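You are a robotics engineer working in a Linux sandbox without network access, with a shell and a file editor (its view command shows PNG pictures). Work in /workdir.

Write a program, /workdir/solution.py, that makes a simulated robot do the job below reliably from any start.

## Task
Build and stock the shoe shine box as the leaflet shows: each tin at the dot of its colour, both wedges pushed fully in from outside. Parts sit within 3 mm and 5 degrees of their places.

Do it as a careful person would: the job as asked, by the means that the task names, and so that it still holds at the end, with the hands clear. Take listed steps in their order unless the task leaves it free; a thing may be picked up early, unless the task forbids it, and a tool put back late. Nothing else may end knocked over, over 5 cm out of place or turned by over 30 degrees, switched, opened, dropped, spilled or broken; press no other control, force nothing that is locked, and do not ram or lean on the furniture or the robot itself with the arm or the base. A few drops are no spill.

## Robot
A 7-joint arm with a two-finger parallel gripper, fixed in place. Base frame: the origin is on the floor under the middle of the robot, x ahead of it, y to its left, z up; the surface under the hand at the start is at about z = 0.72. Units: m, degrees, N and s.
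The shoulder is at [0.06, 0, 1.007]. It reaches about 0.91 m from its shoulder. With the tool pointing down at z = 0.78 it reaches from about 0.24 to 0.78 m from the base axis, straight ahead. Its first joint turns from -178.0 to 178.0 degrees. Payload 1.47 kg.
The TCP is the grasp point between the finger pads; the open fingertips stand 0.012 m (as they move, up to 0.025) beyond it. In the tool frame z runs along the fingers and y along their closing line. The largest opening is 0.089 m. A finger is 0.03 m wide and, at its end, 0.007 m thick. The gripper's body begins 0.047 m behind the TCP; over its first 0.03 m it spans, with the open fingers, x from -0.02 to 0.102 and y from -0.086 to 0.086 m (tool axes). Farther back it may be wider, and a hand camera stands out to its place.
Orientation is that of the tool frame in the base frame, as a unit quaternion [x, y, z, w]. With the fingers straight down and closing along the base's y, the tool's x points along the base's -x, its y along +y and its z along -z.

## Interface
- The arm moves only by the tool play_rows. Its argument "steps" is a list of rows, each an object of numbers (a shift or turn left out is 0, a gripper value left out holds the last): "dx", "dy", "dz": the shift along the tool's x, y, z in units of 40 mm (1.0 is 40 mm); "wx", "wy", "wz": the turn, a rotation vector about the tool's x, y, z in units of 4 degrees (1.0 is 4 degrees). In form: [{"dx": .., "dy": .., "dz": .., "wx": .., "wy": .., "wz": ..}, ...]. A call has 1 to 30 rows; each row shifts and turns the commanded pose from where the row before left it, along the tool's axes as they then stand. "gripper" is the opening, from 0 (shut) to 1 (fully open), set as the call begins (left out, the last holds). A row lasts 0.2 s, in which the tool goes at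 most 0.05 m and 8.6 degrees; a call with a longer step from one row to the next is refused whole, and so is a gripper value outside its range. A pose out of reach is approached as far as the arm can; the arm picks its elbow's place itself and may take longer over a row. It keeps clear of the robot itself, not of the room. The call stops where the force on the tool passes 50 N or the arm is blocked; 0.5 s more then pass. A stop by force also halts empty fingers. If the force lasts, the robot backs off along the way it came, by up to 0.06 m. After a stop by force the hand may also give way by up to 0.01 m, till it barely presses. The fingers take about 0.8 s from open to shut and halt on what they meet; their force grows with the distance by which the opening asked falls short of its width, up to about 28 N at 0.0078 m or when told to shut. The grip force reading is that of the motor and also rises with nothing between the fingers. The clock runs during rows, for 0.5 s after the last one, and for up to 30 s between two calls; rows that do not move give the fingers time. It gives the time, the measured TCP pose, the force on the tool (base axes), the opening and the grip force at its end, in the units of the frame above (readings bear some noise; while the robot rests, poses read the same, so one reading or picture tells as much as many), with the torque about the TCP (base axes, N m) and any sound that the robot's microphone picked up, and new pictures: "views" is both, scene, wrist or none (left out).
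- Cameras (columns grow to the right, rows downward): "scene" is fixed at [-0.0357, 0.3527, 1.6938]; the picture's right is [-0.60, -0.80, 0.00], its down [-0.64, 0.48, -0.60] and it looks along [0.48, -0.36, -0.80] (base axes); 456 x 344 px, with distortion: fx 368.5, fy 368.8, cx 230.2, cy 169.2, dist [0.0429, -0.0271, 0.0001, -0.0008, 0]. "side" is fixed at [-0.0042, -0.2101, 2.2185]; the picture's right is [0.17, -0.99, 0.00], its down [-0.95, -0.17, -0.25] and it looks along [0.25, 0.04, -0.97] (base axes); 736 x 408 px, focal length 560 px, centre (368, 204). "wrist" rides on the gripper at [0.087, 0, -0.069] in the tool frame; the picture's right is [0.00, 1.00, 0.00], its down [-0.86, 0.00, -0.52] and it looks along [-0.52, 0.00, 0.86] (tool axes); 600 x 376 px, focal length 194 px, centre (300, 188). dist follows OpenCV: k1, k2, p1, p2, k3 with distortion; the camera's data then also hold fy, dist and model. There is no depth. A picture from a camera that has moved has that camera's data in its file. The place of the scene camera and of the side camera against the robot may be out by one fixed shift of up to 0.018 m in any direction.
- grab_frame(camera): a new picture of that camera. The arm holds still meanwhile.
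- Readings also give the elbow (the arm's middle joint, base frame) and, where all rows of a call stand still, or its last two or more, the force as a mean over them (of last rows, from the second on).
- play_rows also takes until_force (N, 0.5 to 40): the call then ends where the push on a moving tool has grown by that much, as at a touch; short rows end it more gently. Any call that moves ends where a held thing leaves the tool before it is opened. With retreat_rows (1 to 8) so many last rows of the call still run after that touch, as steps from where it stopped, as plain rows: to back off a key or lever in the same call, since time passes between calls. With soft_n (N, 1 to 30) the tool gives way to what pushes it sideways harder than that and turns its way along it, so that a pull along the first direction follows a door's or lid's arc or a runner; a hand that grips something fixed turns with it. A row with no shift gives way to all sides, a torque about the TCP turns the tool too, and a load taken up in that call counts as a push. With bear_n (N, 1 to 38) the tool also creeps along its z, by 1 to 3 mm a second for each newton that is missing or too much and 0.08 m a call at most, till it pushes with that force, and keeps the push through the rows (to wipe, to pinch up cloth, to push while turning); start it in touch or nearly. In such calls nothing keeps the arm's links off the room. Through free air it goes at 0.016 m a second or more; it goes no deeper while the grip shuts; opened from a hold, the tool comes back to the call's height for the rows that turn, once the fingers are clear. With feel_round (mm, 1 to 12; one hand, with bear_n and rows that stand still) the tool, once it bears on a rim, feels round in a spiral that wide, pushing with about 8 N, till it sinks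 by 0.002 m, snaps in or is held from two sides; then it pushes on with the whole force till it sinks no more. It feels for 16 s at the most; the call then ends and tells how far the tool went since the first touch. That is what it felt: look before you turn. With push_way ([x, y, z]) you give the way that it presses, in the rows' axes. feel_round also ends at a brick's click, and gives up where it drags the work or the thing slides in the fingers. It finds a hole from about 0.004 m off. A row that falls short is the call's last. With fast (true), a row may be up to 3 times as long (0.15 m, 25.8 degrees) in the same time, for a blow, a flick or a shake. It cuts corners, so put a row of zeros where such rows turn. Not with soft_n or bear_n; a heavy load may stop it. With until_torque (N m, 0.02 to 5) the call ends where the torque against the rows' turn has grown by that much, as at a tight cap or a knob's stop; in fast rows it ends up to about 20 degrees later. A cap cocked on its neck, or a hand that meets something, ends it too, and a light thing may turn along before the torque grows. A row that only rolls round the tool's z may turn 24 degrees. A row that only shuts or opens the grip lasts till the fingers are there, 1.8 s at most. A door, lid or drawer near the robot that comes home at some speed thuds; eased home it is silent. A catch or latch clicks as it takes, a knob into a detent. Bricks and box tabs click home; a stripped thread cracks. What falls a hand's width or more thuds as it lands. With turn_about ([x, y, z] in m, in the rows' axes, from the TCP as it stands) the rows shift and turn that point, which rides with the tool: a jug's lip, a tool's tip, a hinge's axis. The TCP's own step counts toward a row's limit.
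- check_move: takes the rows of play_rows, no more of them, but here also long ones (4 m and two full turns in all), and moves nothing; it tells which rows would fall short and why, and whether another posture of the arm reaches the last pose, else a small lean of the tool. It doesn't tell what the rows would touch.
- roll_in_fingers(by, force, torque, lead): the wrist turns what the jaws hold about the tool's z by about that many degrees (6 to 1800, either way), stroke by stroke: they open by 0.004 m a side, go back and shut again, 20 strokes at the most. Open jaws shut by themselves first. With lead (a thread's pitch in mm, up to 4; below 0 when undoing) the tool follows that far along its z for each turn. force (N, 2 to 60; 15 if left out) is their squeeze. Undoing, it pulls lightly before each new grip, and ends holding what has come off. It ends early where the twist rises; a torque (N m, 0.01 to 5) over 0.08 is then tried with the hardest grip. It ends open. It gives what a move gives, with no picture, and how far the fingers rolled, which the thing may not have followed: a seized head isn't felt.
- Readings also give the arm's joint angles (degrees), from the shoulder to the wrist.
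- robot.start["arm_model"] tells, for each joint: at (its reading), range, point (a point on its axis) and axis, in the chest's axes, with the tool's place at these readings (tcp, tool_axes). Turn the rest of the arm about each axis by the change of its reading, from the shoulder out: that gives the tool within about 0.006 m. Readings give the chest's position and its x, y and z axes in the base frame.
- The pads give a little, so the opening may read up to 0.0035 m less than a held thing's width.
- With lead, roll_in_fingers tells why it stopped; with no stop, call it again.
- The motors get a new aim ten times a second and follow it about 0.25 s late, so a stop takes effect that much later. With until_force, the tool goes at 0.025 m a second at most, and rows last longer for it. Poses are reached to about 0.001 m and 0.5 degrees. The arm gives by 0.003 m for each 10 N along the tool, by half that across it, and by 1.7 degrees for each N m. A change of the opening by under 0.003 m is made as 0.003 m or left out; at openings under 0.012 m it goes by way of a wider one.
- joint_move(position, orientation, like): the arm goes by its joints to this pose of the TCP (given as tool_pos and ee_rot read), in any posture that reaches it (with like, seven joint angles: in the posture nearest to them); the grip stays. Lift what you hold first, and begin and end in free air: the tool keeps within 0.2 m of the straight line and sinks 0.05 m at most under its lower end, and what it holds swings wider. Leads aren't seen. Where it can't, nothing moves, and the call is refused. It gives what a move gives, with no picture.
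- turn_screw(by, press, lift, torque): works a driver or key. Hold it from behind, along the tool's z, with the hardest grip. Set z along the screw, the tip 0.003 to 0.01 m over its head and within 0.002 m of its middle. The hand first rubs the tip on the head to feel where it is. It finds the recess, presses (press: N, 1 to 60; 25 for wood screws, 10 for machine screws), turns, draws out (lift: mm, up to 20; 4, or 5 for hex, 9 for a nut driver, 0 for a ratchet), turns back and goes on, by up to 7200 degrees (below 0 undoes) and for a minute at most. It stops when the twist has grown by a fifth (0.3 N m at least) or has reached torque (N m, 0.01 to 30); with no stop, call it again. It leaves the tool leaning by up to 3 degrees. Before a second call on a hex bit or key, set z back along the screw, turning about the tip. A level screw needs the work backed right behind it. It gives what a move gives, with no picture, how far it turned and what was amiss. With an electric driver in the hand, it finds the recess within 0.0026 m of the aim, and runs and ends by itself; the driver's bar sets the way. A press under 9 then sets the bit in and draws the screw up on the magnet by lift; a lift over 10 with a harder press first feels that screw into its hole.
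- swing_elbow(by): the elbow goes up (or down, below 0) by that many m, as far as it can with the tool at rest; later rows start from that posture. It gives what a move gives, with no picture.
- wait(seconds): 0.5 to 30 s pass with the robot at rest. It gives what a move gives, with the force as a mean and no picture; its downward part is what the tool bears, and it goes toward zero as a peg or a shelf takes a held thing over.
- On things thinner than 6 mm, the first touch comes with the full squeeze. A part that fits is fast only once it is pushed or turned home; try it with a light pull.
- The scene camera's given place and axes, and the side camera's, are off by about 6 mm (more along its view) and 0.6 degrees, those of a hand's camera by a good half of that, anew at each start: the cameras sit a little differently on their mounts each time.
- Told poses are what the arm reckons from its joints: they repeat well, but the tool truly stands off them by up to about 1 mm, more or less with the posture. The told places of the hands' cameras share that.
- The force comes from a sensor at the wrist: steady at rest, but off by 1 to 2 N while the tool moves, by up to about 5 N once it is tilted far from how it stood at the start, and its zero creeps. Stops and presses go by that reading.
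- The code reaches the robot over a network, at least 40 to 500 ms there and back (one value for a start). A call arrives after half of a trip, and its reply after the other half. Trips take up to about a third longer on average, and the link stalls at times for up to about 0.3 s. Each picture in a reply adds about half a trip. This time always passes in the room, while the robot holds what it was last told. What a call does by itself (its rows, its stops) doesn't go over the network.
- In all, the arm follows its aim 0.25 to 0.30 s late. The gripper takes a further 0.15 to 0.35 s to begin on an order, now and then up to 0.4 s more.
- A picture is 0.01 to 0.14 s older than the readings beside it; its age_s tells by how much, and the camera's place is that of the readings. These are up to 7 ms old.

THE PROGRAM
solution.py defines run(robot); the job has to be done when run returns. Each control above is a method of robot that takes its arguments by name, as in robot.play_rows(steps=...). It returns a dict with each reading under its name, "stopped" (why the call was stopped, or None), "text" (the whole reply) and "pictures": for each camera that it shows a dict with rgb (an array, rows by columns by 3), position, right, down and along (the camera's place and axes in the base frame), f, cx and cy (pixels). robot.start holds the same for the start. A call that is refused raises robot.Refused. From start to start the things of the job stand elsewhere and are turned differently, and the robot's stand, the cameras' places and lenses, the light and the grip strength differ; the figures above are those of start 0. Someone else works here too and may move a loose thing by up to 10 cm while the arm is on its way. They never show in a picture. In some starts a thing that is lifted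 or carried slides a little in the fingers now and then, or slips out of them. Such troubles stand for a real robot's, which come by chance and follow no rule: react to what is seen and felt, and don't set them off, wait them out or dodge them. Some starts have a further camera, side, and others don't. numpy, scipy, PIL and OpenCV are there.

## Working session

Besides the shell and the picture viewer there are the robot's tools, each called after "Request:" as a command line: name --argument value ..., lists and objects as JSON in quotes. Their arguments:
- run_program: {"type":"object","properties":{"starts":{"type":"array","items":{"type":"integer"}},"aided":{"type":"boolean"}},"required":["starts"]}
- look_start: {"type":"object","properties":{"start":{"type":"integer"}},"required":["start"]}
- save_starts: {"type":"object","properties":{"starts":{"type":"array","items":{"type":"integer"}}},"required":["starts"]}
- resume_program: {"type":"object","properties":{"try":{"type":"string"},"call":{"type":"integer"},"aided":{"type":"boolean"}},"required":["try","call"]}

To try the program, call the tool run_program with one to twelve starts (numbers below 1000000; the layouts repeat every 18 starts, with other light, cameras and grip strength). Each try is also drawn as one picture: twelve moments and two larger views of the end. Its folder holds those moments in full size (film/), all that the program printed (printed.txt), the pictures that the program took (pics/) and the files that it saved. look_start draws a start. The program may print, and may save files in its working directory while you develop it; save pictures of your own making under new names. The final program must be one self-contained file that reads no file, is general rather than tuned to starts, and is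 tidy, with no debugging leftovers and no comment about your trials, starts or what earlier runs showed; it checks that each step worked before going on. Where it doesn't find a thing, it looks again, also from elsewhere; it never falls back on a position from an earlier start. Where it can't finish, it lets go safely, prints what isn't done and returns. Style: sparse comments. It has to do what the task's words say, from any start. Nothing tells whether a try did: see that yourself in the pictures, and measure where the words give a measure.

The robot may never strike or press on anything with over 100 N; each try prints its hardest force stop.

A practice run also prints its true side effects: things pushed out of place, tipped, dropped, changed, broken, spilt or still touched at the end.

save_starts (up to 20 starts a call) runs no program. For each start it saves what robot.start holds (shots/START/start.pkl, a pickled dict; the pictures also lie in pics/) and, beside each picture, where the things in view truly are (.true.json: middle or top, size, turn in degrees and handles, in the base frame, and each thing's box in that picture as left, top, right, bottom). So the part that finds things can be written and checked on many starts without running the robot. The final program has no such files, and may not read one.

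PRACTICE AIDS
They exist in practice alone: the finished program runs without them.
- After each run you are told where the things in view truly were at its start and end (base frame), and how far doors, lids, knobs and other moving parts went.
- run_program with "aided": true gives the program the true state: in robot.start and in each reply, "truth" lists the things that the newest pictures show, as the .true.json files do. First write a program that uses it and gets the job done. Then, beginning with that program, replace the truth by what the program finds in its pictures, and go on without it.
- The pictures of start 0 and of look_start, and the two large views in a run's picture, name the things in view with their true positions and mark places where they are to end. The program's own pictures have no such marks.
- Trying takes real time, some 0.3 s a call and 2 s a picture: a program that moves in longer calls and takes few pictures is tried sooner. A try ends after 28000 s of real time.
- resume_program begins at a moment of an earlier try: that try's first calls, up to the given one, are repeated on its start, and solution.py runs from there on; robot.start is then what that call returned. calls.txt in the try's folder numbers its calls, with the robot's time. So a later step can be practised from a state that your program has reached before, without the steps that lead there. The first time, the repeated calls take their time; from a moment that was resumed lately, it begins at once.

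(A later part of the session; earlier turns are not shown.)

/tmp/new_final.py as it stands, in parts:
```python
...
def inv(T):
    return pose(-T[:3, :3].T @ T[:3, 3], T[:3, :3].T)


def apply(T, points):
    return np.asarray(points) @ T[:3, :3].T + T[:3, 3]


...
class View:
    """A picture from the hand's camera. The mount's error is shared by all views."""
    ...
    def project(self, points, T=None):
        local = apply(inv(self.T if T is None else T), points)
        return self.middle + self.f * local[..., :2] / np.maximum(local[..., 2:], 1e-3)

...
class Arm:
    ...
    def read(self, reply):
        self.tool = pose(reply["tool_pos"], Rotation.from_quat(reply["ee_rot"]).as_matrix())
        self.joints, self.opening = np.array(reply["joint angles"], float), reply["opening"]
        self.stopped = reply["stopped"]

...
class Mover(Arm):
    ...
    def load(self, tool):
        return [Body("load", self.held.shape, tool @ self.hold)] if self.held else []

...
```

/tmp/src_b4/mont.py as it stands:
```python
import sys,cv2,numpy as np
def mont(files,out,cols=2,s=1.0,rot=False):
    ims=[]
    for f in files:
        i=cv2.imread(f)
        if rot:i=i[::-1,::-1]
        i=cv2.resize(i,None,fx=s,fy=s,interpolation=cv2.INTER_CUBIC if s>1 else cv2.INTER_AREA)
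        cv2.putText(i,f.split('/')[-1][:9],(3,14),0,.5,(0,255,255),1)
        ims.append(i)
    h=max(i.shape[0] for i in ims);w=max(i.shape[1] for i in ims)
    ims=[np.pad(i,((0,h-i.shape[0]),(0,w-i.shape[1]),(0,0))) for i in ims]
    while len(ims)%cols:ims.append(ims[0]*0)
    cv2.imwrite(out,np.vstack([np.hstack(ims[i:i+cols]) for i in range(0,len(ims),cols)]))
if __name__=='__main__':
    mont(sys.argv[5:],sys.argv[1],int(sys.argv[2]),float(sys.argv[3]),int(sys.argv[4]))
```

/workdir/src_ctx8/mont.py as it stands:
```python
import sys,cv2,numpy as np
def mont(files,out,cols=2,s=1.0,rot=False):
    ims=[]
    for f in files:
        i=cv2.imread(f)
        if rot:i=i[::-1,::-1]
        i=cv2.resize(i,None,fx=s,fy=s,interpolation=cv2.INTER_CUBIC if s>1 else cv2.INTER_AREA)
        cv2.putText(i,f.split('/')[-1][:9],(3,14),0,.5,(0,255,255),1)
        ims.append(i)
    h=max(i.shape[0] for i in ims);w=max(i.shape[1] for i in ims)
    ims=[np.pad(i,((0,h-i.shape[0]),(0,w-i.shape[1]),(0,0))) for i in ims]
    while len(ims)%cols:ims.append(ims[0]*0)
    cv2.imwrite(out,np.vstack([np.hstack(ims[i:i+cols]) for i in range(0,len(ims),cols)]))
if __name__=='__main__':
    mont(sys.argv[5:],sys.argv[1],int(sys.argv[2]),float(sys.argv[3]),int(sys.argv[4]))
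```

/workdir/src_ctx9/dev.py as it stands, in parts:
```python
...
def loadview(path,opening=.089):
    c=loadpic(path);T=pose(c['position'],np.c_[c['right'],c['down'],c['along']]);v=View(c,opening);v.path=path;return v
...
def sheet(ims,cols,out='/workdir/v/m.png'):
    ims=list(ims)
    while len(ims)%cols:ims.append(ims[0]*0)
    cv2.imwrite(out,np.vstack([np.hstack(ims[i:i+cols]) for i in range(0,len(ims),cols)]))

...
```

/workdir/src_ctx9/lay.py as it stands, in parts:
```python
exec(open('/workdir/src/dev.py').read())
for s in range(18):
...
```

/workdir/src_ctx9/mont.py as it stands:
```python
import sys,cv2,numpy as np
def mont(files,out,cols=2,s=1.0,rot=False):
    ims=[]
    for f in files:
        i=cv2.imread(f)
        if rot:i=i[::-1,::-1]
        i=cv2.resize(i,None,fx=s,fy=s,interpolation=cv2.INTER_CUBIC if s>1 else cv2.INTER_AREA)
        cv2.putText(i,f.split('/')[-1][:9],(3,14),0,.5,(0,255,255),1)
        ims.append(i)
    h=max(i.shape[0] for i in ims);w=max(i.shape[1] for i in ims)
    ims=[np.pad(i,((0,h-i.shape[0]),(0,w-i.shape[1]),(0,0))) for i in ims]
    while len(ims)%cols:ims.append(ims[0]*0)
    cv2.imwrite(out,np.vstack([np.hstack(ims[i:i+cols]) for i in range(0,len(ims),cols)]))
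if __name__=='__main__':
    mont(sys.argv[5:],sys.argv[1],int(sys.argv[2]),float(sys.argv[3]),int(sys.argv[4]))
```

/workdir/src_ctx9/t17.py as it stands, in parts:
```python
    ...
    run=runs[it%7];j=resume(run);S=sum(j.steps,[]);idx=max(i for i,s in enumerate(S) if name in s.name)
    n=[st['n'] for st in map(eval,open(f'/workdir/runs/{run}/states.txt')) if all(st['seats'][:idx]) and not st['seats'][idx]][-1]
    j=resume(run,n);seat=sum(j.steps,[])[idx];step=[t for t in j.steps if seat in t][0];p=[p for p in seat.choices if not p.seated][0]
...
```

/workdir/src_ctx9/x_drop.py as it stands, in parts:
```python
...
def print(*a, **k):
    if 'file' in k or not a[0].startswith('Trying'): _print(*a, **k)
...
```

Request:
run_program --starts '[142,143,144,145,146,147,148,149]'

```text
start 142: the program ran to its end; ended at 1516 s after 757 calls; force stops 0; side effects: none; picture: runs/023_start142/film.png
truly, at the start (base frame, m): pine end panel middle [0.475, 0.34, 0.807], turned -90.0 degrees; dark side slat middle [0.39, 0.28, 0.748], turned 0.0 degrees; dark wedge middle [0.24, 0.219, 0.739], turned 161.0 degrees; black buffing brush middle [0.259, -0.41, 0.739], turned 170.0 degrees; white cream bottle middle [0.404, -0.41, 0.735], turned 150.0 degrees; pine end panel middle [0.475, -0.18, 0.807], turned -90.0 degrees; dark side slat middle [0.39, -0.12, 0.748], turned 0.0 degrees; dark wedge middle [0.477, -0.222, 0.739], turned 133.0 degrees; beige buffing brush middle [0.279, -0.273, 0.746], turned 105.0 degrees; white cream bottle middle [0.537, -0.42, 0.734], turned 179.0 degrees; black polish tin middle [0.425, 0.415, 0.757], turned -161.0 degrees; brown polish tin middle [0.515, 0.415, 0.757], turned -161.0 degrees; red polish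 tin middle [0.425, 0.475, 0.757], turned -161.0 degrees; blue polish tin middle [0.515, 0.475, 0.757], turned -161.0 degrees; round polish dauber middle [0.515, -0.28, 0.777], turned -90.0 degrees; pine top bar middle [0.521, 0.09, 0.748], turned 86.0 degrees
truly, at the end (base frame, m): pine end panel middle [0.385, 0.218, 0.815], turned -90.0 degrees; dark side slat middle [0.313, 0.08, 0.792], turned -90.0 degrees; dark wedge middle [0.385, 0.217, 0.878], turned 90.0 degrees; black buffing brush middle [0.351, 0.153, 0.754], turned -90.0 degrees; white cream bottle middle [0.421, 0.025, 0.776], turned -14.0 degrees; pine end panel middle [0.385, -0.058, 0.815], turned -90.0 degrees; dark side slat middle [0.457, 0.08, 0.792], turned 90.0 degrees; dark wedge middle [0.385, -0.057, 0.878], turned -90.0 degrees; beige buffing brush middle [0.351, 0.044, 0.754], turned -90.0 degrees; white cream bottle middle [0.421, -0.021, 0.776], turned 1.0 degrees; black polish tin middle [0.418, 0.184, 0.765], turned -178.0 degrees; brown polish tin middle [0.418, 0.147, 0.765], turned -178.0 degrees; red polish tin middle [0.417, 0.11, 0.765], turned -178.0 degrees; blue polish tin middle [0.418, 0.073, 0.765], turned -178.0 degrees; round polish dauber middle [0.355, -0.029, 0.785], turned -58.0 degrees; pine top bar middle [0.385, 0.08, 0.867], turned 90.0 degrees
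Trying again: something near the black brush has moved.
Trying again: something near the beige brush has moved.
The box is built and stocked.

start 143: the program ran to its end; ended at 871 s after 549 calls; force stops 0; side effects: none; picture: runs/023_start143/film.png
truly, at the start (base frame, m): pine end panel middle [0.237, 0.647, 0.807], turned -45.0 degrees; dark side slat middle [0.219, 0.545, 0.748], turned 45.0 degrees; dark wedge middle [0.044, 0.524, 0.739], turned 116.0 degrees; black buffing brush middle [0.774, 0.191, 0.746], turned 133.0 degrees; white cream bottle middle [0.634, 0.015, 0.759], turned 70.0 degrees; pine end panel middle [0.604, 0.28, 0.807], turned -45.0 degrees; dark side slat middle [0.502, 0.262, 0.748], turned 45.0 degrees; dark wedge middle [0.508, 0.175, 0.739], turned 156.0 degrees; beige buffing brush middle [0.648, 0.086, 0.746], turned 123.0 degrees; white cream bottle middle [0.515, 0.108, 0.768], turned 127.0 degrees; black polish tin middle [0.148, 0.665, 0.757], turned -125.0 degrees; brown polish tin middle [0.212, 0.728, 0.757], turned -125.0 degrees; red polish tin middle [0.106, 0.707, 0.757], turned -125.0 degrees; blue polish tin middle [0.169, 0.771, 0.757], turned -125.0 degrees; round polish dauber middle [0.703, 0.237, 0.777], turned -45.0 degrees; pine top bar middle [0.461, 0.504, 0.748], turned -45.0 degrees
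truly, at the end (base frame, m): pine end panel middle [0.26, 0.497, 0.815], turned -45.0 degrees; dark side slat middle [0.307, 0.349, 0.792], turned 135.0 degrees; dark wedge middle [0.26, 0.497, 0.878], turned 135.0 degrees; black buffing brush middle [0.282, 0.427, 0.754], turned 135.0 degrees; white cream bottle middle [0.455, 0.354, 0.776], turned 56.0 degrees; pine end panel middle [0.455, 0.302, 0.815], turned -45.0 degrees; dark side slat middle [0.408, 0.451, 0.792], turned 135.0 degrees; dark wedge middle [0.454, 0.303, 0.878], turned -45.0 degrees; beige buffing brush middle [0.358, 0.352, 0.754], turned -45.0 degrees; white cream bottle middle [0.422, 0.387, 0.776], turned 159.0 degrees; black polish tin middle [0.307, 0.498, 0.765], turned -134.0 degrees; brown polish tin middle [0.333, 0.471, 0.765], turned -135.0 degrees; red polish tin middle [0.359, 0.445, 0.765], turned -135.0 degrees; blue polish tin middle [0.386, 0.419, 0.765], turned -135.0 degrees; round polish dauber middle [0.412, 0.301, 0.785], turned -15.0 degrees; pine top bar middle [0.357, 0.4, 0.867], turned -45.0 degrees
The box is built and stocked.

start 144: the program ran to its end; ended at 844 s after 523 calls; force stops 0; side effects: none; picture: runs/023_start144/film.png
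truly, at the start (base frame, m): pine end panel middle [0.525, 0.19, 0.807], turned -90.0 degrees; dark side slat middle [0.44, 0.13, 0.748], turned 0.0 degrees; dark wedge middle [0.273, 0.249, 0.739], turned -21.0 degrees; black buffing brush middle [0.325, -0.435, 0.746], turned -94.0 degrees; white cream bottle middle [0.508, -0.424, 0.768], turned 59.0 degrees; pine end panel middle [0.525, -0.33, 0.807], turned -90.0 degrees; dark side slat middle [0.44, -0.27, 0.748], turned 0.0 degrees; dark wedge middle [0.315, -0.338, 0.739], turned -90.0 degrees; beige buffing brush middle [0.395, -0.435, 0.746], turned -86.0 degrees; white cream bottle middle [0.479, -0.517, 0.768], turned 143.0 degrees; black polish tin middle [0.475, 0.265, 0.757], turned 179.0 degrees; brown polish tin middle [0.565, 0.265, 0.757], turned 179.0 degrees; red polish tin middle [0.475, 0.325, 0.757], turned 179.0 degrees; blue polish tin middle [0.565, 0.325, 0.757], turned 179.0 degrees; round polish dauber middle [0.565, -0.43, 0.777], turned -90.0 degrees; pine top bar middle [0.582, -0.07, 0.748], turned -90.0 degrees
truly, at the end (base frame, m): pine end panel middle [0.435, 0.068, 0.815], turned -90.0 degrees; dark side slat middle [0.508, -0.07, 0.792], turned -90.0 degrees; dark wedge middle [0.436, 0.067, 0.878], turned 90.0 degrees; black buffing brush middle [0.401, 0.003, 0.754], turned -90.0 degrees; white cream bottle middle [0.472, -0.125, 0.776], turned 89.0 degrees; pine end panel middle [0.436, -0.208, 0.815], turned -90.0 degrees; dark side slat middle [0.364, -0.071, 0.792], turned 90.0 degrees; dark wedge middle [0.435, -0.207, 0.878], turned -90.0 degrees; beige buffing brush middle [0.402, -0.106, 0.754], turned -90.0 degrees; white cream bottle middle [0.471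, -0.172, 0.776], turned 128.0 degrees; black polish tin middle [0.468, 0.034, 0.765], turned -179.0 degrees; brown polish tin middle [0.469, -0.003, 0.765], turned -179.0 degrees; red polish tin middle [0.469, -0.04, 0.765], turned -179.0 degrees; blue polish tin middle [0.469, -0.078, 0.765], turned -179.0 degrees; round polish dauber middle [0.406, -0.179, 0.785], turned -75.0 degrees; pine top bar middle [0.436, -0.07, 0.867], turned -90.0 degrees
The box is built and stocked.

start 145: the program ran to its end; ended at 938 s after 603 calls; force stops 0; side effects: none; picture: runs/023_start145/film.png
truly, at the start (base frame, m): pine end panel middle [0.272, 0.541, 0.807], turned -45.0 degrees; dark side slat middle [0.254, 0.439, 0.748], turned 45.0 degrees; dark wedge middle [0.104, 0.344, 0.739], turned 1.0 degrees; black buffing brush middle [0.544, -0.031, 0.746], turned 156.0 degrees; white cream bottle middle [0.71, 0.181, 0.768], turned -170.0 degrees; pine end panel middle [0.64, 0.173, 0.807], turned -45.0 degrees; dark side slat middle [0.537, 0.156, 0.748], turned 45.0 degrees; dark wedge middle [0.384, 0.134, 0.739], turned -50.0 degrees; beige buffing brush middle [0.636, -0.117, 0.745], turned -83.0 degrees; white cream bottle middle [0.774, -0.011, 0.734], turned 177.0 degrees; black polish tin middle [0.184, 0.559, 0.757], turned -120.0 degrees; brown polish tin middle [0.247, 0.622, 0.757], turned -120.0 degrees; red polish tin middle [0.141, 0.601, 0.757], turned -120.0 degrees; blue polish tin middle [0.205, 0.665, 0.757], turned -120.0 degrees; round polish dauber middle [0.739, 0.131, 0.777], turned -45.0 degrees; pine top bar middle [0.496, 0.398, 0.748], turned -45.0 degrees
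truly, at the end (base frame, m): pine end panel middle [0.295, 0.391, 0.815], turned -45.0 degrees; dark side slat middle [0.342, 0.243, 0.792], turned -45.0 degrees; dark wedge middle [0.296, 0.39, 0.878], turned 135.0 degrees; black buffing brush middle [0.317, 0.321, 0.754], turned -45.0 degrees; white cream bottle middle [0.457, 0.28, 0.776], turned -110.0 degrees; pine end panel middle [0.49, 0.196, 0.815], turned -45.0 degrees; dark side slat middle [0.444, 0.345, 0.792], turned -45.0 degrees; dark wedge middle [0.489, 0.197, 0.878], turned -45.0 degrees; beige buffing brush middle [0.394, 0.244, 0.754], turned -45.0 degrees; white cream bottle middle [0.489, 0.247, 0.776], turned -14.0 degrees; black polish tin middle [0.342, 0.39, 0.765], turned -135.0 degrees; brown polish tin middle [0.369, 0.364, 0.765], turned -135.0 degrees; red polish tin middle [0.395, 0.338, 0.765], turned -134.0 degrees; blue polish tin middle [0.421, 0.312, 0.765], turned -135.0 degrees; round polish dauber middle [0.449, 0.196, 0.785], turned 74.0 degrees; pine top bar middle [0.393, 0.294, 0.867], turned -45.0 degrees
The box is built and stocked.

start 146: the program ran to its end; ended at 1199 s after 660 calls; force stops 0; side effects: none; picture: runs/023_start146/film.png
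truly, at the start (base frame, m): pine end panel middle [0.201, 0.612, 0.807], turned -45.0 degrees; dark side slat middle [0.184, 0.509, 0.748], turned 45.0 degrees; dark wedge middle [0.086, 0.335, 0.73], turned 142.0 degrees; black buffing brush middle [0.502, 0.028, 0.746], turned -49.0 degrees; white cream bottle middle [0.679, 0.133, 0.768], turned 126.0 degrees; pine end panel middle [0.569, 0.244, 0.807], turned -45.0 degrees; dark side slat middle [0.467, 0.226, 0.748], turned 45.0 degrees; dark wedge middle [0.427, 0.123, 0.739], turned -119.0 degrees; beige buffing brush middle [0.617, 0.059, 0.746], turned -119.0 degrees; white cream bottle middle [0.8, 0.143, 0.735], turned -130.0 degrees; black polish tin middle [0.113, 0.629, 0.757], turned -126.0 degrees; brown polish tin middle [0.177, 0.693, 0.757], turned -126.0 degrees; red polish tin middle [0.07, 0.672, 0.757], turned -126.0 degrees; blue polish tin middle [0.134, 0.735, 0.757], turned -126.0 degrees; round polish dauber middle [0.668, 0.202, 0.777], turned -45.0 degrees; pine top bar middle [0.425, 0.468, 0.748], turned -45.0 degrees
truly, at the end (base frame, m): pine end panel middle [0.224, 0.462, 0.815], turned -45.0 degrees; dark side slat middle [0.271, 0.314, 0.792], turned 135.0 degrees; dark wedge middle [0.225, 0.462, 0.878], turned 135.0 degrees; black buffing brush middle [0.247, 0.392, 0.754], turned 135.0 degrees; white cream bottle middle [0.386, 0.351, 0.776], turned 124.0 degrees; pine end panel middle [0.42, 0.267, 0.815], turned -45.0 degrees; dark side slat middle [0.373, 0.415, 0.792], turned 135.0 degrees; dark wedge middle [0.419, 0.267, 0.878], turned -45.0 degrees; beige buffing brush middle [0.323, 0.316, 0.754], turned -45.0 degrees; white cream bottle middle [0.42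, 0.318, 0.776], turned 134.0 degrees; black polish tin middle [0.271, 0.461, 0.765], turned -134.0 degrees; brown polish tin middle [0.298, 0.435, 0.765], turned -134.0 degrees; red polish tin middle [0.324, 0.409, 0.765], turned -134.0 degrees; blue polish tin middle [0.35, 0.382, 0.765], turned -135.0 degrees; round polish dauber middle [0.378, 0.266, 0.785], turned -13.0 degrees; pine top bar middle [0.322, 0.365, 0.867], turned -45.0 degrees
Trying again: the bottle is not where it was.
The box is built and stocked.

start 147: the program ran to its end; ended at 1144 s after 591 calls; force stops 0; side effects: none; picture: runs/023_start147/film.png
truly, at the start (base frame, m): pine end panel middle [0.307, 0.506, 0.807], turned -45.0 degrees; dark side slat middle [0.29, 0.403, 0.748], turned 45.0 degrees; dark wedge middle [0.125, 0.318, 0.739], turned 89.0 degrees; black buffing brush middle [0.64, -0.123, 0.746], turned -94.0 degrees; white cream bottle middle [0.529, 0.0, 0.768], turned 62.0 degrees; pine end panel middle [0.675, 0.138, 0.807], turned -45.0 degrees; dark side slat middle [0.573, 0.12, 0.748], turned 45.0 degrees; dark wedge middle [0.404, 0.101, 0.739], turned 47.0 degrees; beige buffing brush middle [0.721, -0.014, 0.746], turned 22.0 degrees; white cream bottle middle [0.574, 0.038, 0.768], turned 32.0 degrees; black polish tin middle [0.219, 0.523, 0.757], turned -121.0 degrees; brown polish tin middle [0.283, 0.587, 0.757], turned -121.0 degrees; red polish tin middle [0.177, 0.566, 0.757], turned -121.0 degrees; blue polish tin middle [0.24, 0.629, 0.757], turned -121.0 degrees; round polish dauber middle [0.774, 0.096, 0.777], turned -45.0 degrees; pine top bar middle [0.532, 0.362, 0.748], turned -45.0 degrees
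truly, at the end (base frame, m): pine end panel middle [0.33, 0.356, 0.815], turned -45.0 degrees; dark side slat middle [0.377, 0.208, 0.792], turned -45.0 degrees; dark wedge middle [0.33, 0.355, 0.878], turned 135.0 degrees; black buffing brush middle [0.353, 0.286, 0.754], turned -45.0 degrees; white cream bottle middle [0.526, 0.212, 0.776], turned 48.0 degrees; pine end panel middle [0.526, 0.161, 0.815], turned -45.0 degrees; dark side slat middle [0.479, 0.309, 0.792], turned -45.0 degrees; dark wedge middle [0.525, 0.162, 0.878], turned -45.0 degrees; beige buffing brush middle [0.43, 0.209, 0.754], turned -45.0 degrees; white cream bottle middle [0.493, 0.246, 0.776], turned 67.0 degrees; black polish tin middle [0.377, 0.356, 0.765], turned -134.0 degrees; brown polish tin middle [0.404, 0.33, 0.765], turned -134.0 degrees; red polish tin middle [0.43, 0.304, 0.765], turned -134.0 degrees; blue polish tin middle [0.456, 0.277, 0.765], turned -134.0 degrees; round polish dauber middle [0.484, 0.161, 0.785], turned 90.0 degrees; pine top bar middle [0.428, 0.258, 0.867], turned 135.0 degrees
Trying again: the top bar slipped out of the fingers.
Trying again: no grip gets the top bar to its place.
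Trying again: the top bar slipped out of the fingers.
Trying again: the footrest slipped out of the fingers.
The box is built and stocked.

start 148: the program ran to its end; ended at 1209 s after 711 calls; force stops 0; side effects: none; picture: runs/023_start148/film.png
truly, at the start (base frame, m): pine end panel middle [0.272, 0.612, 0.807], turned -45.0 degrees; dark side slat middle [0.255, 0.509, 0.748], turned 45.0 degrees; dark wedge middle [0.112, 0.516, 0.739], turned 64.0 degrees; black buffing brush middle [0.564, 0.015, 0.746], turned -112.0 degrees; white cream bottle middle [0.646, 0.122, 0.768], turned -37.0 degrees; pine end panel middle [0.64, 0.244, 0.807], turned -45.0 degrees; dark side slat middle [0.537, 0.226, 0.748], turned 45.0 degrees; dark wedge middle [0.563, 0.162, 0.739], turned 111.0 degrees; beige buffing brush middle [0.729, 0.077, 0.746], turned 174.0 degrees; white cream bottle middle [0.693, 0.232, 0.768], turned -46.0 degrees; black polish tin middle [0.184, 0.629, 0.757], turned -129.0 degrees; brown polish tin middle [0.247, 0.693, 0.757], turned -129.0 degrees; red polish tin middle [0.141, 0.672, 0.757], turned -129.0 degrees; blue polish tin middle [0.205, 0.735, 0.757], turned -129.0 degrees; round polish dauber middle [0.739, 0.202, 0.777], turned -45.0 degrees; pine top bar middle [0.496, 0.468, 0.748], turned -45.0 degrees
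truly, at the end (base frame, m): pine end panel middle [0.295, 0.462, 0.815], turned -45.0 degrees; dark side slat middle [0.341, 0.314, 0.792], turned 135.0 degrees; dark wedge middle [0.296, 0.461, 0.878], turned 135.0 degrees; black buffing brush middle [0.316, 0.392, 0.754], turned -45.0 degrees; white cream bottle middle [0.491, 0.318, 0.776], turned -65.0 degrees; pine end panel middle [0.49, 0.267, 0.815], turned -45.0 degrees; dark side slat middle [0.444, 0.415, 0.792], turned 135.0 degrees; dark wedge middle [0.49, 0.267, 0.878], turned -45.0 degrees; beige buffing brush middle [0.394, 0.315, 0.754], turned 135.0 degrees; white cream bottle middle [0.458, 0.351, 0.776], turned 63.0 degrees; black polish tin middle [0.343, 0.462, 0.765], turned -134.0 degrees; brown polish tin middle [0.369, 0.436, 0.765], turned 45.0 degrees; red polish tin middle [0.395, 0.409, 0.765], turned -134.0 degrees; blue polish tin middle [0.421, 0.383, 0.765], turned -135.0 degrees; round polish dauber middle [0.448, 0.266, 0.785], turned 31.0 degrees; pine top bar middle [0.393, 0.364, 0.867], turned -45.0 degrees
Trying again: the black brush does not go in.
The box is built and stocked.

start 149: the program ran to its end; ended at 848 s after 515 calls; force stops 0; side effects: none; picture: runs/023_start149/film.png
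truly, at the start (base frame, m): pine end panel middle [0.525, 0.09, 0.807], turned -90.0 degrees; dark side slat middle [0.44, 0.03, 0.748], turned 0.0 degrees; dark wedge middle [0.269, 0.129, 0.739], turned 66.0 degrees; black buffing brush middle [0.474, -0.522, 0.746], turned 110.0 degrees; white cream bottle middle [0.361, -0.671, 0.753], turned -66.0 degrees; pine end panel middle [0.525, -0.43, 0.807], turned -90.0 degrees; dark side slat middle [0.44, -0.37, 0.748], turned 0.0 degrees; dark wedge middle [0.319, -0.454, 0.739], turned -77.0 degrees; beige buffing brush middle [0.377, -0.503, 0.746], turned 97.0 degrees; white cream bottle middle [0.314, -0.29, 0.768], turned -148.0 degrees; black polish tin middle [0.475, 0.165, 0.757], turned -167.0 degrees; brown polish tin middle [0.565, 0.165, 0.757], turned -167.0 degrees; red polish tin middle [0.475, 0.225, 0.757], turned -167.0 degrees; blue polish tin middle [0.565, 0.225, 0.757], turned -167.0 degrees; round polish dauber middle [0.565, -0.53, 0.777], turned -90.0 degrees; pine top bar middle [0.582, -0.17, 0.748], turned -90.0 degrees
truly, at the end (base frame, m): pine end panel middle [0.435, -0.032, 0.815], turned -90.0 degrees; dark side slat middle [0.507, -0.17, 0.792], turned -90.0 degrees; dark wedge middle [0.436, -0.033, 0.878], turned 90.0 degrees; black buffing brush middle [0.401, -0.098, 0.754], turned 90.0 degrees; white cream bottle middle [0.472, -0.273, 0.776], turned 63.0 degrees; pine end panel middle [0.436, -0.308, 0.815], turned -90.0 degrees; dark side slat middle [0.363, -0.17, 0.792], turned -90.0 degrees; dark wedge middle [0.436, -0.307, 0.878], turned -90.0 degrees; beige buffing brush middle [0.402, -0.206, 0.754], turned 90.0 degrees; white cream bottle middle [0.472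, -0.225, 0.776], turned -131.0 degrees; black polish tin middle [0.469, -0.066, 0.765], turned -179.0 degrees; brown polish tin middle [0.469, -0.104, 0.765], turned -179.0 degrees; red polish tin middle [0.469, -0.141, 0.765], turned -179.0 degrees; blue polish tin middle [0.469, -0.177, 0.765], turned -179.0 degrees; round polish dauber middle [0.405, -0.28, 0.785], turned -15.0 degrees; pine top bar middle [0.436, -0.171, 0.867], turned -90.0 degrees
The box is built and stocked.
```

```bash
cd /workdir; for s in 130 132 133; do echo == $s; grep -A1 "plan .* tin" runs/022_start$s/log.txt | grep take; done; python - <<'E'
import numpy as np
for s in (130,132,133,134):
    st=eval(open(f'/workdir/runs/022_start{s}/states.txt').readline())
    F=np.array(st['frame'])
    print(s,[ (np.linalg.inv(F)@np.array(T))[:3,1].round(2).tolist() for T,_ in st['parts'][-7:-3]])
E
ls runs/023_start148/pics | wc -l; cat src/h.py | head -30
```

```text
== 130
take black tin grip (-0.0 0.0 25.0 180.0 -0.0 0.0) tilt 0 t 255.6
take brown tin grip (-0.0 0.0 25.0 180.0 -0.0 0.0) tilt 15 t 332.2
take red tin grip (-0.0 0.0 25.0 180.0 -0.0 0.0) tilt 0 t 390.1
take blue tin grip (-0.0 0.0 25.0 180.0 -0.0 0.0) tilt 15 t 436.4
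== 132
take black tin grip (-0.0 0.0 25.0 180.0 -0.0 0.0) tilt 0 t 59.5
take brown tin grip (-0.0 0.0 25.0 180.0 -0.0 0.0) tilt 15 t 133.5
take red tin grip (-0.0 0.0 25.0 180.0 -0.0 0.0) tilt 0 t 189.5
take blue tin grip (-0.0 0.0 25.0 180.0 -0.0 0.0) tilt 15 t 228.0
== 133
take black tin grip (-0.0 0.0 25.0 180.0 -0.0 0.0) tilt 0 t 608.0
take brown tin grip (-0.0 0.0 25.0 180.0 -0.0 0.0) tilt 15 t 693.7
take red tin grip (-0.0 0.0 25.0 180.0 -0.0 0.0) tilt 15 t 747.2
take blue tin grip (-0.0 0.0 25.0 180.0 -0.0 0.0) tilt 30 t 800.6
130 [[-0.01, 1.0, -0.0], [-0.0, -1.0, -0.0], [-0.02, -1.0, -0.0], [-0.0, -1.0, 0.0]]
132 [[0.0, 1.0, -0.0], [-0.0, 1.0, -0.0], [0.01, -1.0, 0.0], [0.01, 1.0, -0.0]]
133 [[0.02, 1.0, -0.0], [-0.01, 1.0, 0.0], [0.01, 1.0, -0.0], [-0.01, -1.0, -0.0]]
134 [[0.0, 1.0, -0.0], [-0.01, 1.0, -0.0], [0.0, 1.0, -0.0], [0.02, 1.0, -0.0]]
276
# helpers for offline replays
s_=open('/workdir/src/t12.py').read();exec(s_[:s_.index("if __name__")])
def calls(run):return {int(l.split()[0]):l.split()[3] for l in open(f'/workdir/runs/{run}/calls.txt') if l.split()[0].isdigit()}
def views(run,a,b,opening=.089):
    g=[n for n,c in calls(run).items() if c=='grab_frame'];P=sorted(glob.glob(f'/workdir/runs/{run}/pics/*wrist.png'),key=lambda p:int(os.path.basename(p).split('_')[0]));P=P[len(P)-len(g):]
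    return [loadview(p,opening) for n,p in zip(g,P) if a<=n<=b]
def part(j,name,k=0):return [p for p in j.parts if p.name==name and not p.seated][k]
def drops(prefix):
    "(run, state after the slip, name, last place in frame)"
    for d in sorted(glob.glob(f'/workdir/runs/{prefix}*')):
        L=open(d+'/log.txt').read().splitlines();at=None
        for i,l in enumerate(L):
            if l.startswith('LETGO'):at=np.array(l[l.index('[')+1:-1].split(),float)*MM
            if l.startswith('TROUBLE') and 'slipped' in l and at is not None:
                yield os.path.basename(d),int([x for x in L[i:] if x.startswith('state')][0].split()[1]),l[12:l.index(' slipped')],at;at=None
def top(j,extra=(),size=.6):
    im=np.full((int(620*size),int(1300*size),3),255,'u1')
    for b,c in [(j.supports[0],(220,220,220))]+[(b,(0,150,200)) for b in j.standing()]+[(b,(0,160,0)) for b in j.cradles]+[(b,(0,0,255)) for b in extra]:
        for pc in b.shape.pieces:
            q=apply(inv(j.frame)@b.T,pc)*1e3;cv2.polylines(im,[cv2.convexHull(np.int32(np.c_[560-q[:,1],280-q[:,0]]*size))],True,c)
    q=apply(inv(j.frame),SHOULDER)*1e3;cv2.circle(im,(int((560-q[1])*size),int((280-q[0])*size)),int(240*size),(255,0,0));return im
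```

```bash
cd /workdir && export OMP_NUM_THREADS=1 && ls runs/004*/pics/*wrist.png && cat > /tmp/tin.py <<'E'
exec(open('/workdir/src/dev.py').read())
run='022_start134'
st=eval(open(f'/workdir/runs/{run}/states.txt').readline())
View.mount=np.array(st['mount']);F=np.array(st['frame'])
c=apply(F,(0.085,0.365,0.005))
rows=[]
for p in sorted(glob.glob(f'/workdir/runs/{run}/pics/*wrist.png'),key=lambda p:int(os.path.basename(p).split('_')[0]))[:24]:
    v=loadview(p);px=v.project(c);e=apply(inv(F),v.eye)
    if (px>60).all() and px[0]<540 and px[1]<316:
        x,y=px.astype(int);im=cv2.resize(v.rgb[y-60:y+60,x-60:x+60,::-1],None,fx=3.3,fy=3.3,interpolation=cv2.INTER_CUBIC)[::-1,::-1].copy()
        cv2.putText(im,'%s eye %d %d'%(os.path.basename(p)[:3],e[0]*1e3-85,e[1]*1e3-365),(3,14),0,.5,(0,255,255),1);rows.append(im)
print(len(rows));sheet(rows[:8],4)
E
python /tmp/tin.py
```

```text
runs/004_start0/pics/000_wrist.png
runs/004_start0/pics/004_wrist.png
runs/004_start0/pics/006_wrist.png
runs/004_start0/pics/007_wrist.png
runs/004_start0/pics/009_wrist.png
runs/004_start0/pics/010_wrist.png
runs/004_start0/pics/011_wrist.png
runs/004_start0/pics/012_wrist.png
runs/004_start0/pics/014_wrist.png
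runs/004_start0/pics/015_wrist.png
runs/004_start0/pics/016_wrist.png
runs/004_start0/pics/021_wrist.png
runs/004_start0/pics/024_wrist.png
runs/004_start0/pics/026_wrist.png
runs/004_start0/pics/029_wrist.png
runs/004_start0/pics/031_wrist.png
runs/004_start0/pics/034_wrist.png
runs/004_start0/pics/036_wrist.png
runs/004_start0/pics/037_wrist.png
runs/004_start0/pics/038_wrist.png
runs/004_start0/pics/040_wrist.png
runs/004_start0/pics/041_wrist.png
runs/004_start0/pics/042_wrist.png
runs/004_start0/pics/044_wrist.png
runs/004_start0/pics/045_wrist.png
runs/004_start0/pics/049_wrist.png
runs/004_start0/pics/050_wrist.png
runs/004_start0/pics/055_wrist.png
runs/004_start0/pics/056_wrist.png
runs/004_start0/pics/057_wrist.png
9
```

View /workdir/v/m.png

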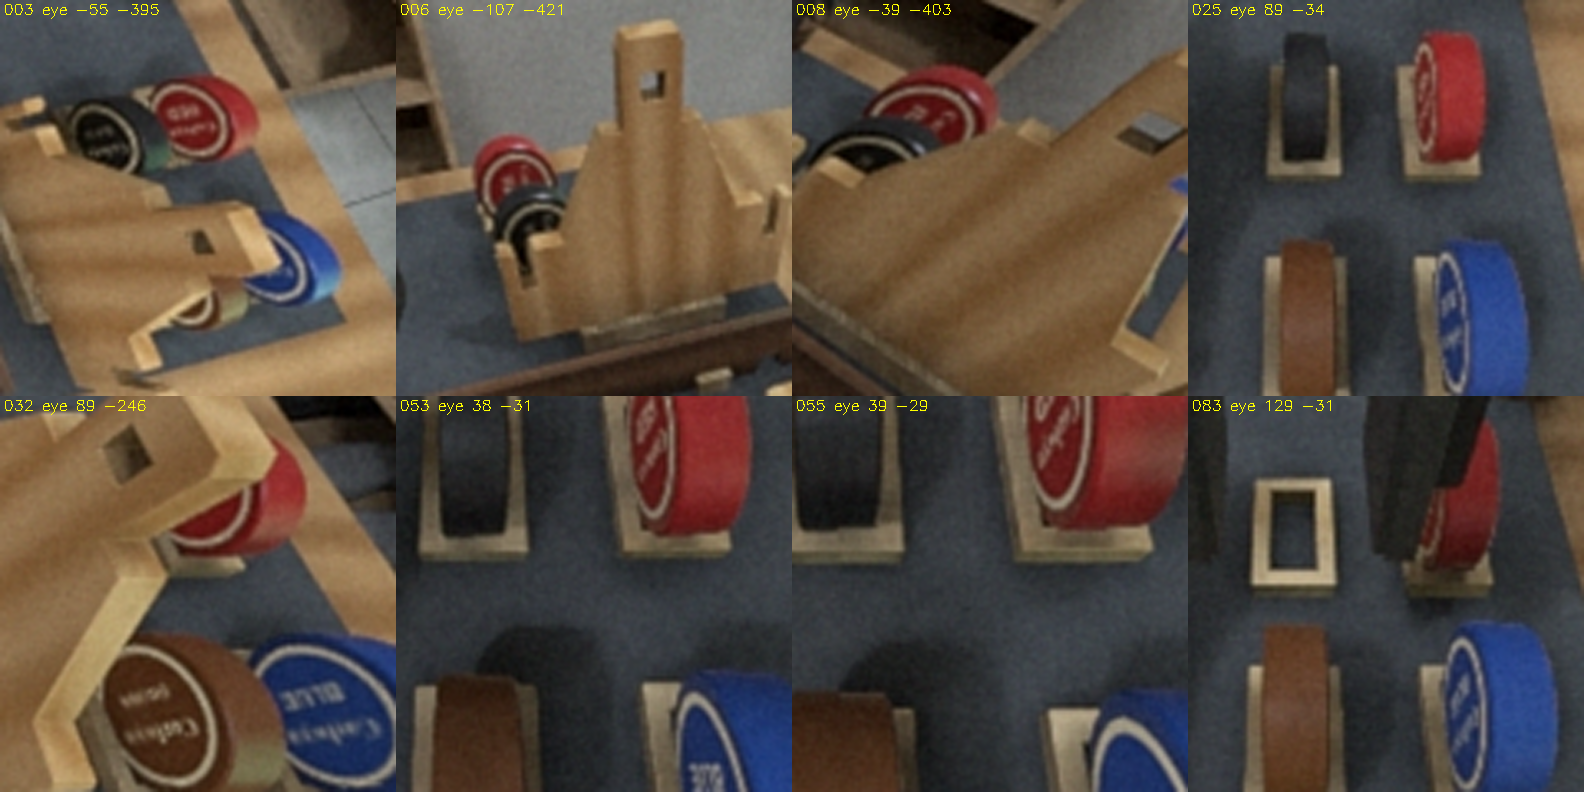

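```bash
cd /workdir && python src/mont.py v/m.png 3 1.0 1 runs/004_start0/pics/0{06,07,09,10,11,12}_wrist.png && cat > /tmp/tin2.py <<'E'
exec(open('/workdir/src/dev.py').read())
rows=[]
for run in ('022_start130','022_start132'):
    S=[eval(l) for l in open(f'/workdir/runs/{run}/states.txt')];st=S[0]
    n0=[s['n'] for s in S if all(s['seats'][:4])][0];n1=[s['n'] for s in S if all(s['seats'][:10])][0]
    View.mount=np.array(st['mount']);F=np.array(st['frame'])
    c=apply(F,(0.033,0.048,0.015));R=[]
    for p in sorted(glob.glob(f'/workdir/runs/{run}/pics/*wrist.png'),key=lambda p:int(os.path.basename(p).split('_')[0])):
        k=int(os.path.basename(p).split('_')[0])
        if not n0<k<n1+10: continue
        v=loadview(p);px=v.project(c);e=apply(inv(F),v.eye)
        if (px>75).all() and px[0]<525 and px[1]<301:
            x,y=px.astype(int);im=cv2.resize(v.rgb[y-75:y+75,x-75:x+75,::-1],None,fx=2.6,fy=2.6,interpolation=cv2.INTER_CUBIC)[::-1,::-1].copy()
            cv2.putText(im,'%s %s eye %d %d'%(run[-3:],k,e[0]*1e3-33,e[1]*1e3-48),(3,14),0,.5,(0,255,255),1);R.append((e[1],im))
    R.sort(key=lambda r:r[0]);print(len(R));rows+=[r[1] for r in R[:2]+R[-2:]]
sheet(rows,4,'/workdir/v/m2.png')
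E
python /tmp/tin2.py
```

```text
31
18
```

View /workdir/v/m.png

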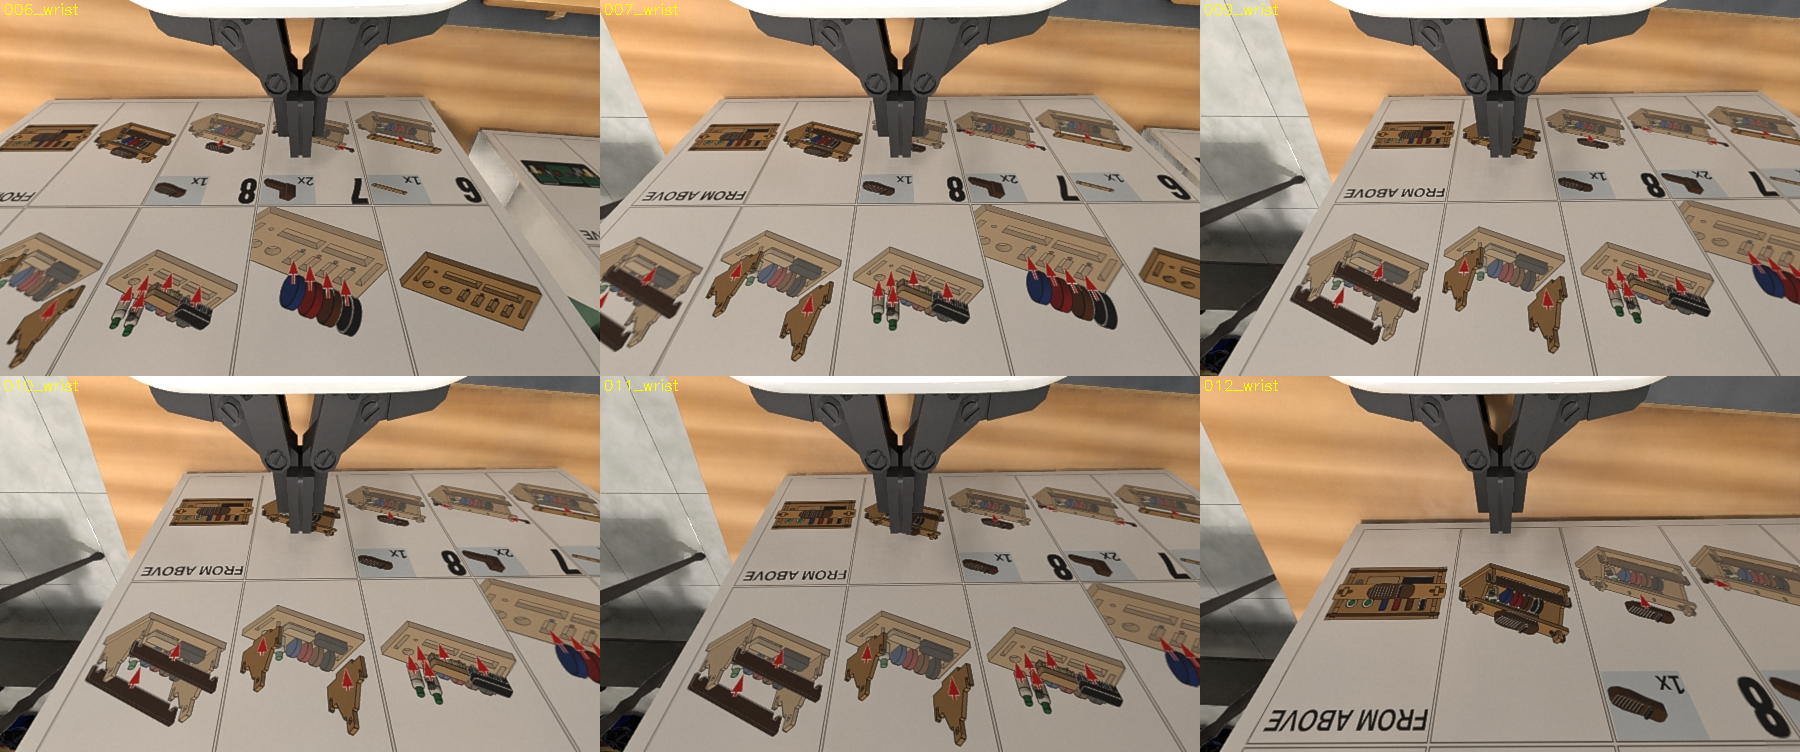

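View /workdir/v/m2.png

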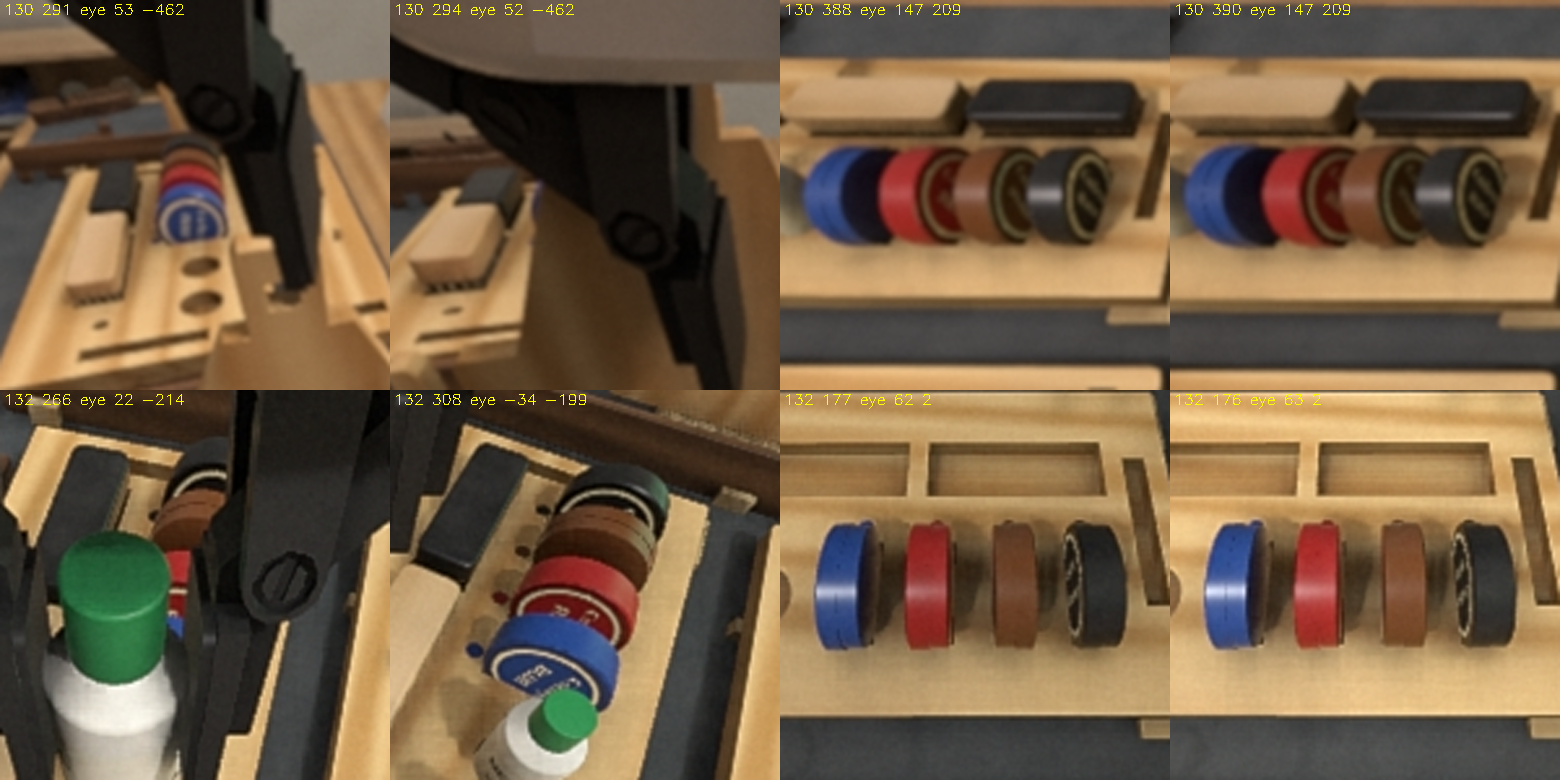

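```bash
cd /workdir && python - <<'E'
import cv2,numpy as np
def crop(f,x0,y0,x1,y1,s):
    i=cv2.imread(f'runs/004_start0/pics/{f}_wrist.png')[::-1,::-1][y0:y1,x0:x1][::-1,::-1]
    return cv2.resize(i,(600,480),interpolation=cv2.INTER_CUBIC)
a=[crop('006',265,240,390,340,4),crop('007',385,240,510,340,4),crop('012',255,175,380,275,4)]
cv2.imwrite('v/m.png',np.hstack(a))
E
ls start0/pics; python - <<'E'
import json,glob
f=sorted(glob.glob('/workdir/shots/*/pics/*wrist.true.json'))[0];print(f)
d=json.load(open(f));d=d if isinstance(d,list) else d.get('things',d)
for x in d:
    if 'tin' in str(x.get('name')):print(x)
E
```

```text
000_scene.json
000_scene.png
000_side.json
000_side.png
000_wrist.json
000_wrist.png
/workdir/shots/0/pics/000_wrist.true.json
{'name': 'black polish tin', 'centre': [0.475, 0.265, 0.757], 'size': [0.056, 0.056, 0.018], 'yaw': 179.0, 'tilt': 90, 'foot_top_z': [0.729, 0.785], 'box': [379, 120, 400, 150]}
{'name': 'brown polish tin', 'centre': [0.565, 0.265, 0.757], 'size': [0.056, 0.056, 0.018], 'yaw': 179.0, 'tilt': 90, 'foot_top_z': [0.729, 0.785], 'box': [371, 163, 389, 188]}
{'name': 'red polish tin', 'centre': [0.475, 0.325, 0.757], 'size': [0.056, 0.056, 0.018], 'yaw': 179.0, 'tilt': 90, 'foot_top_z': [0.729, 0.785], 'box': [407, 120, 433, 150]}
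{'name': 'blue polish tin', 'centre': [0.565, 0.325, 0.757], 'size': [0.056, 0.056, 0.018], 'yaw': 179.0, 'tilt': 90, 'foot_top_z': [0.729, 0.785], 'box': [396, 163, 418, 188]}
```

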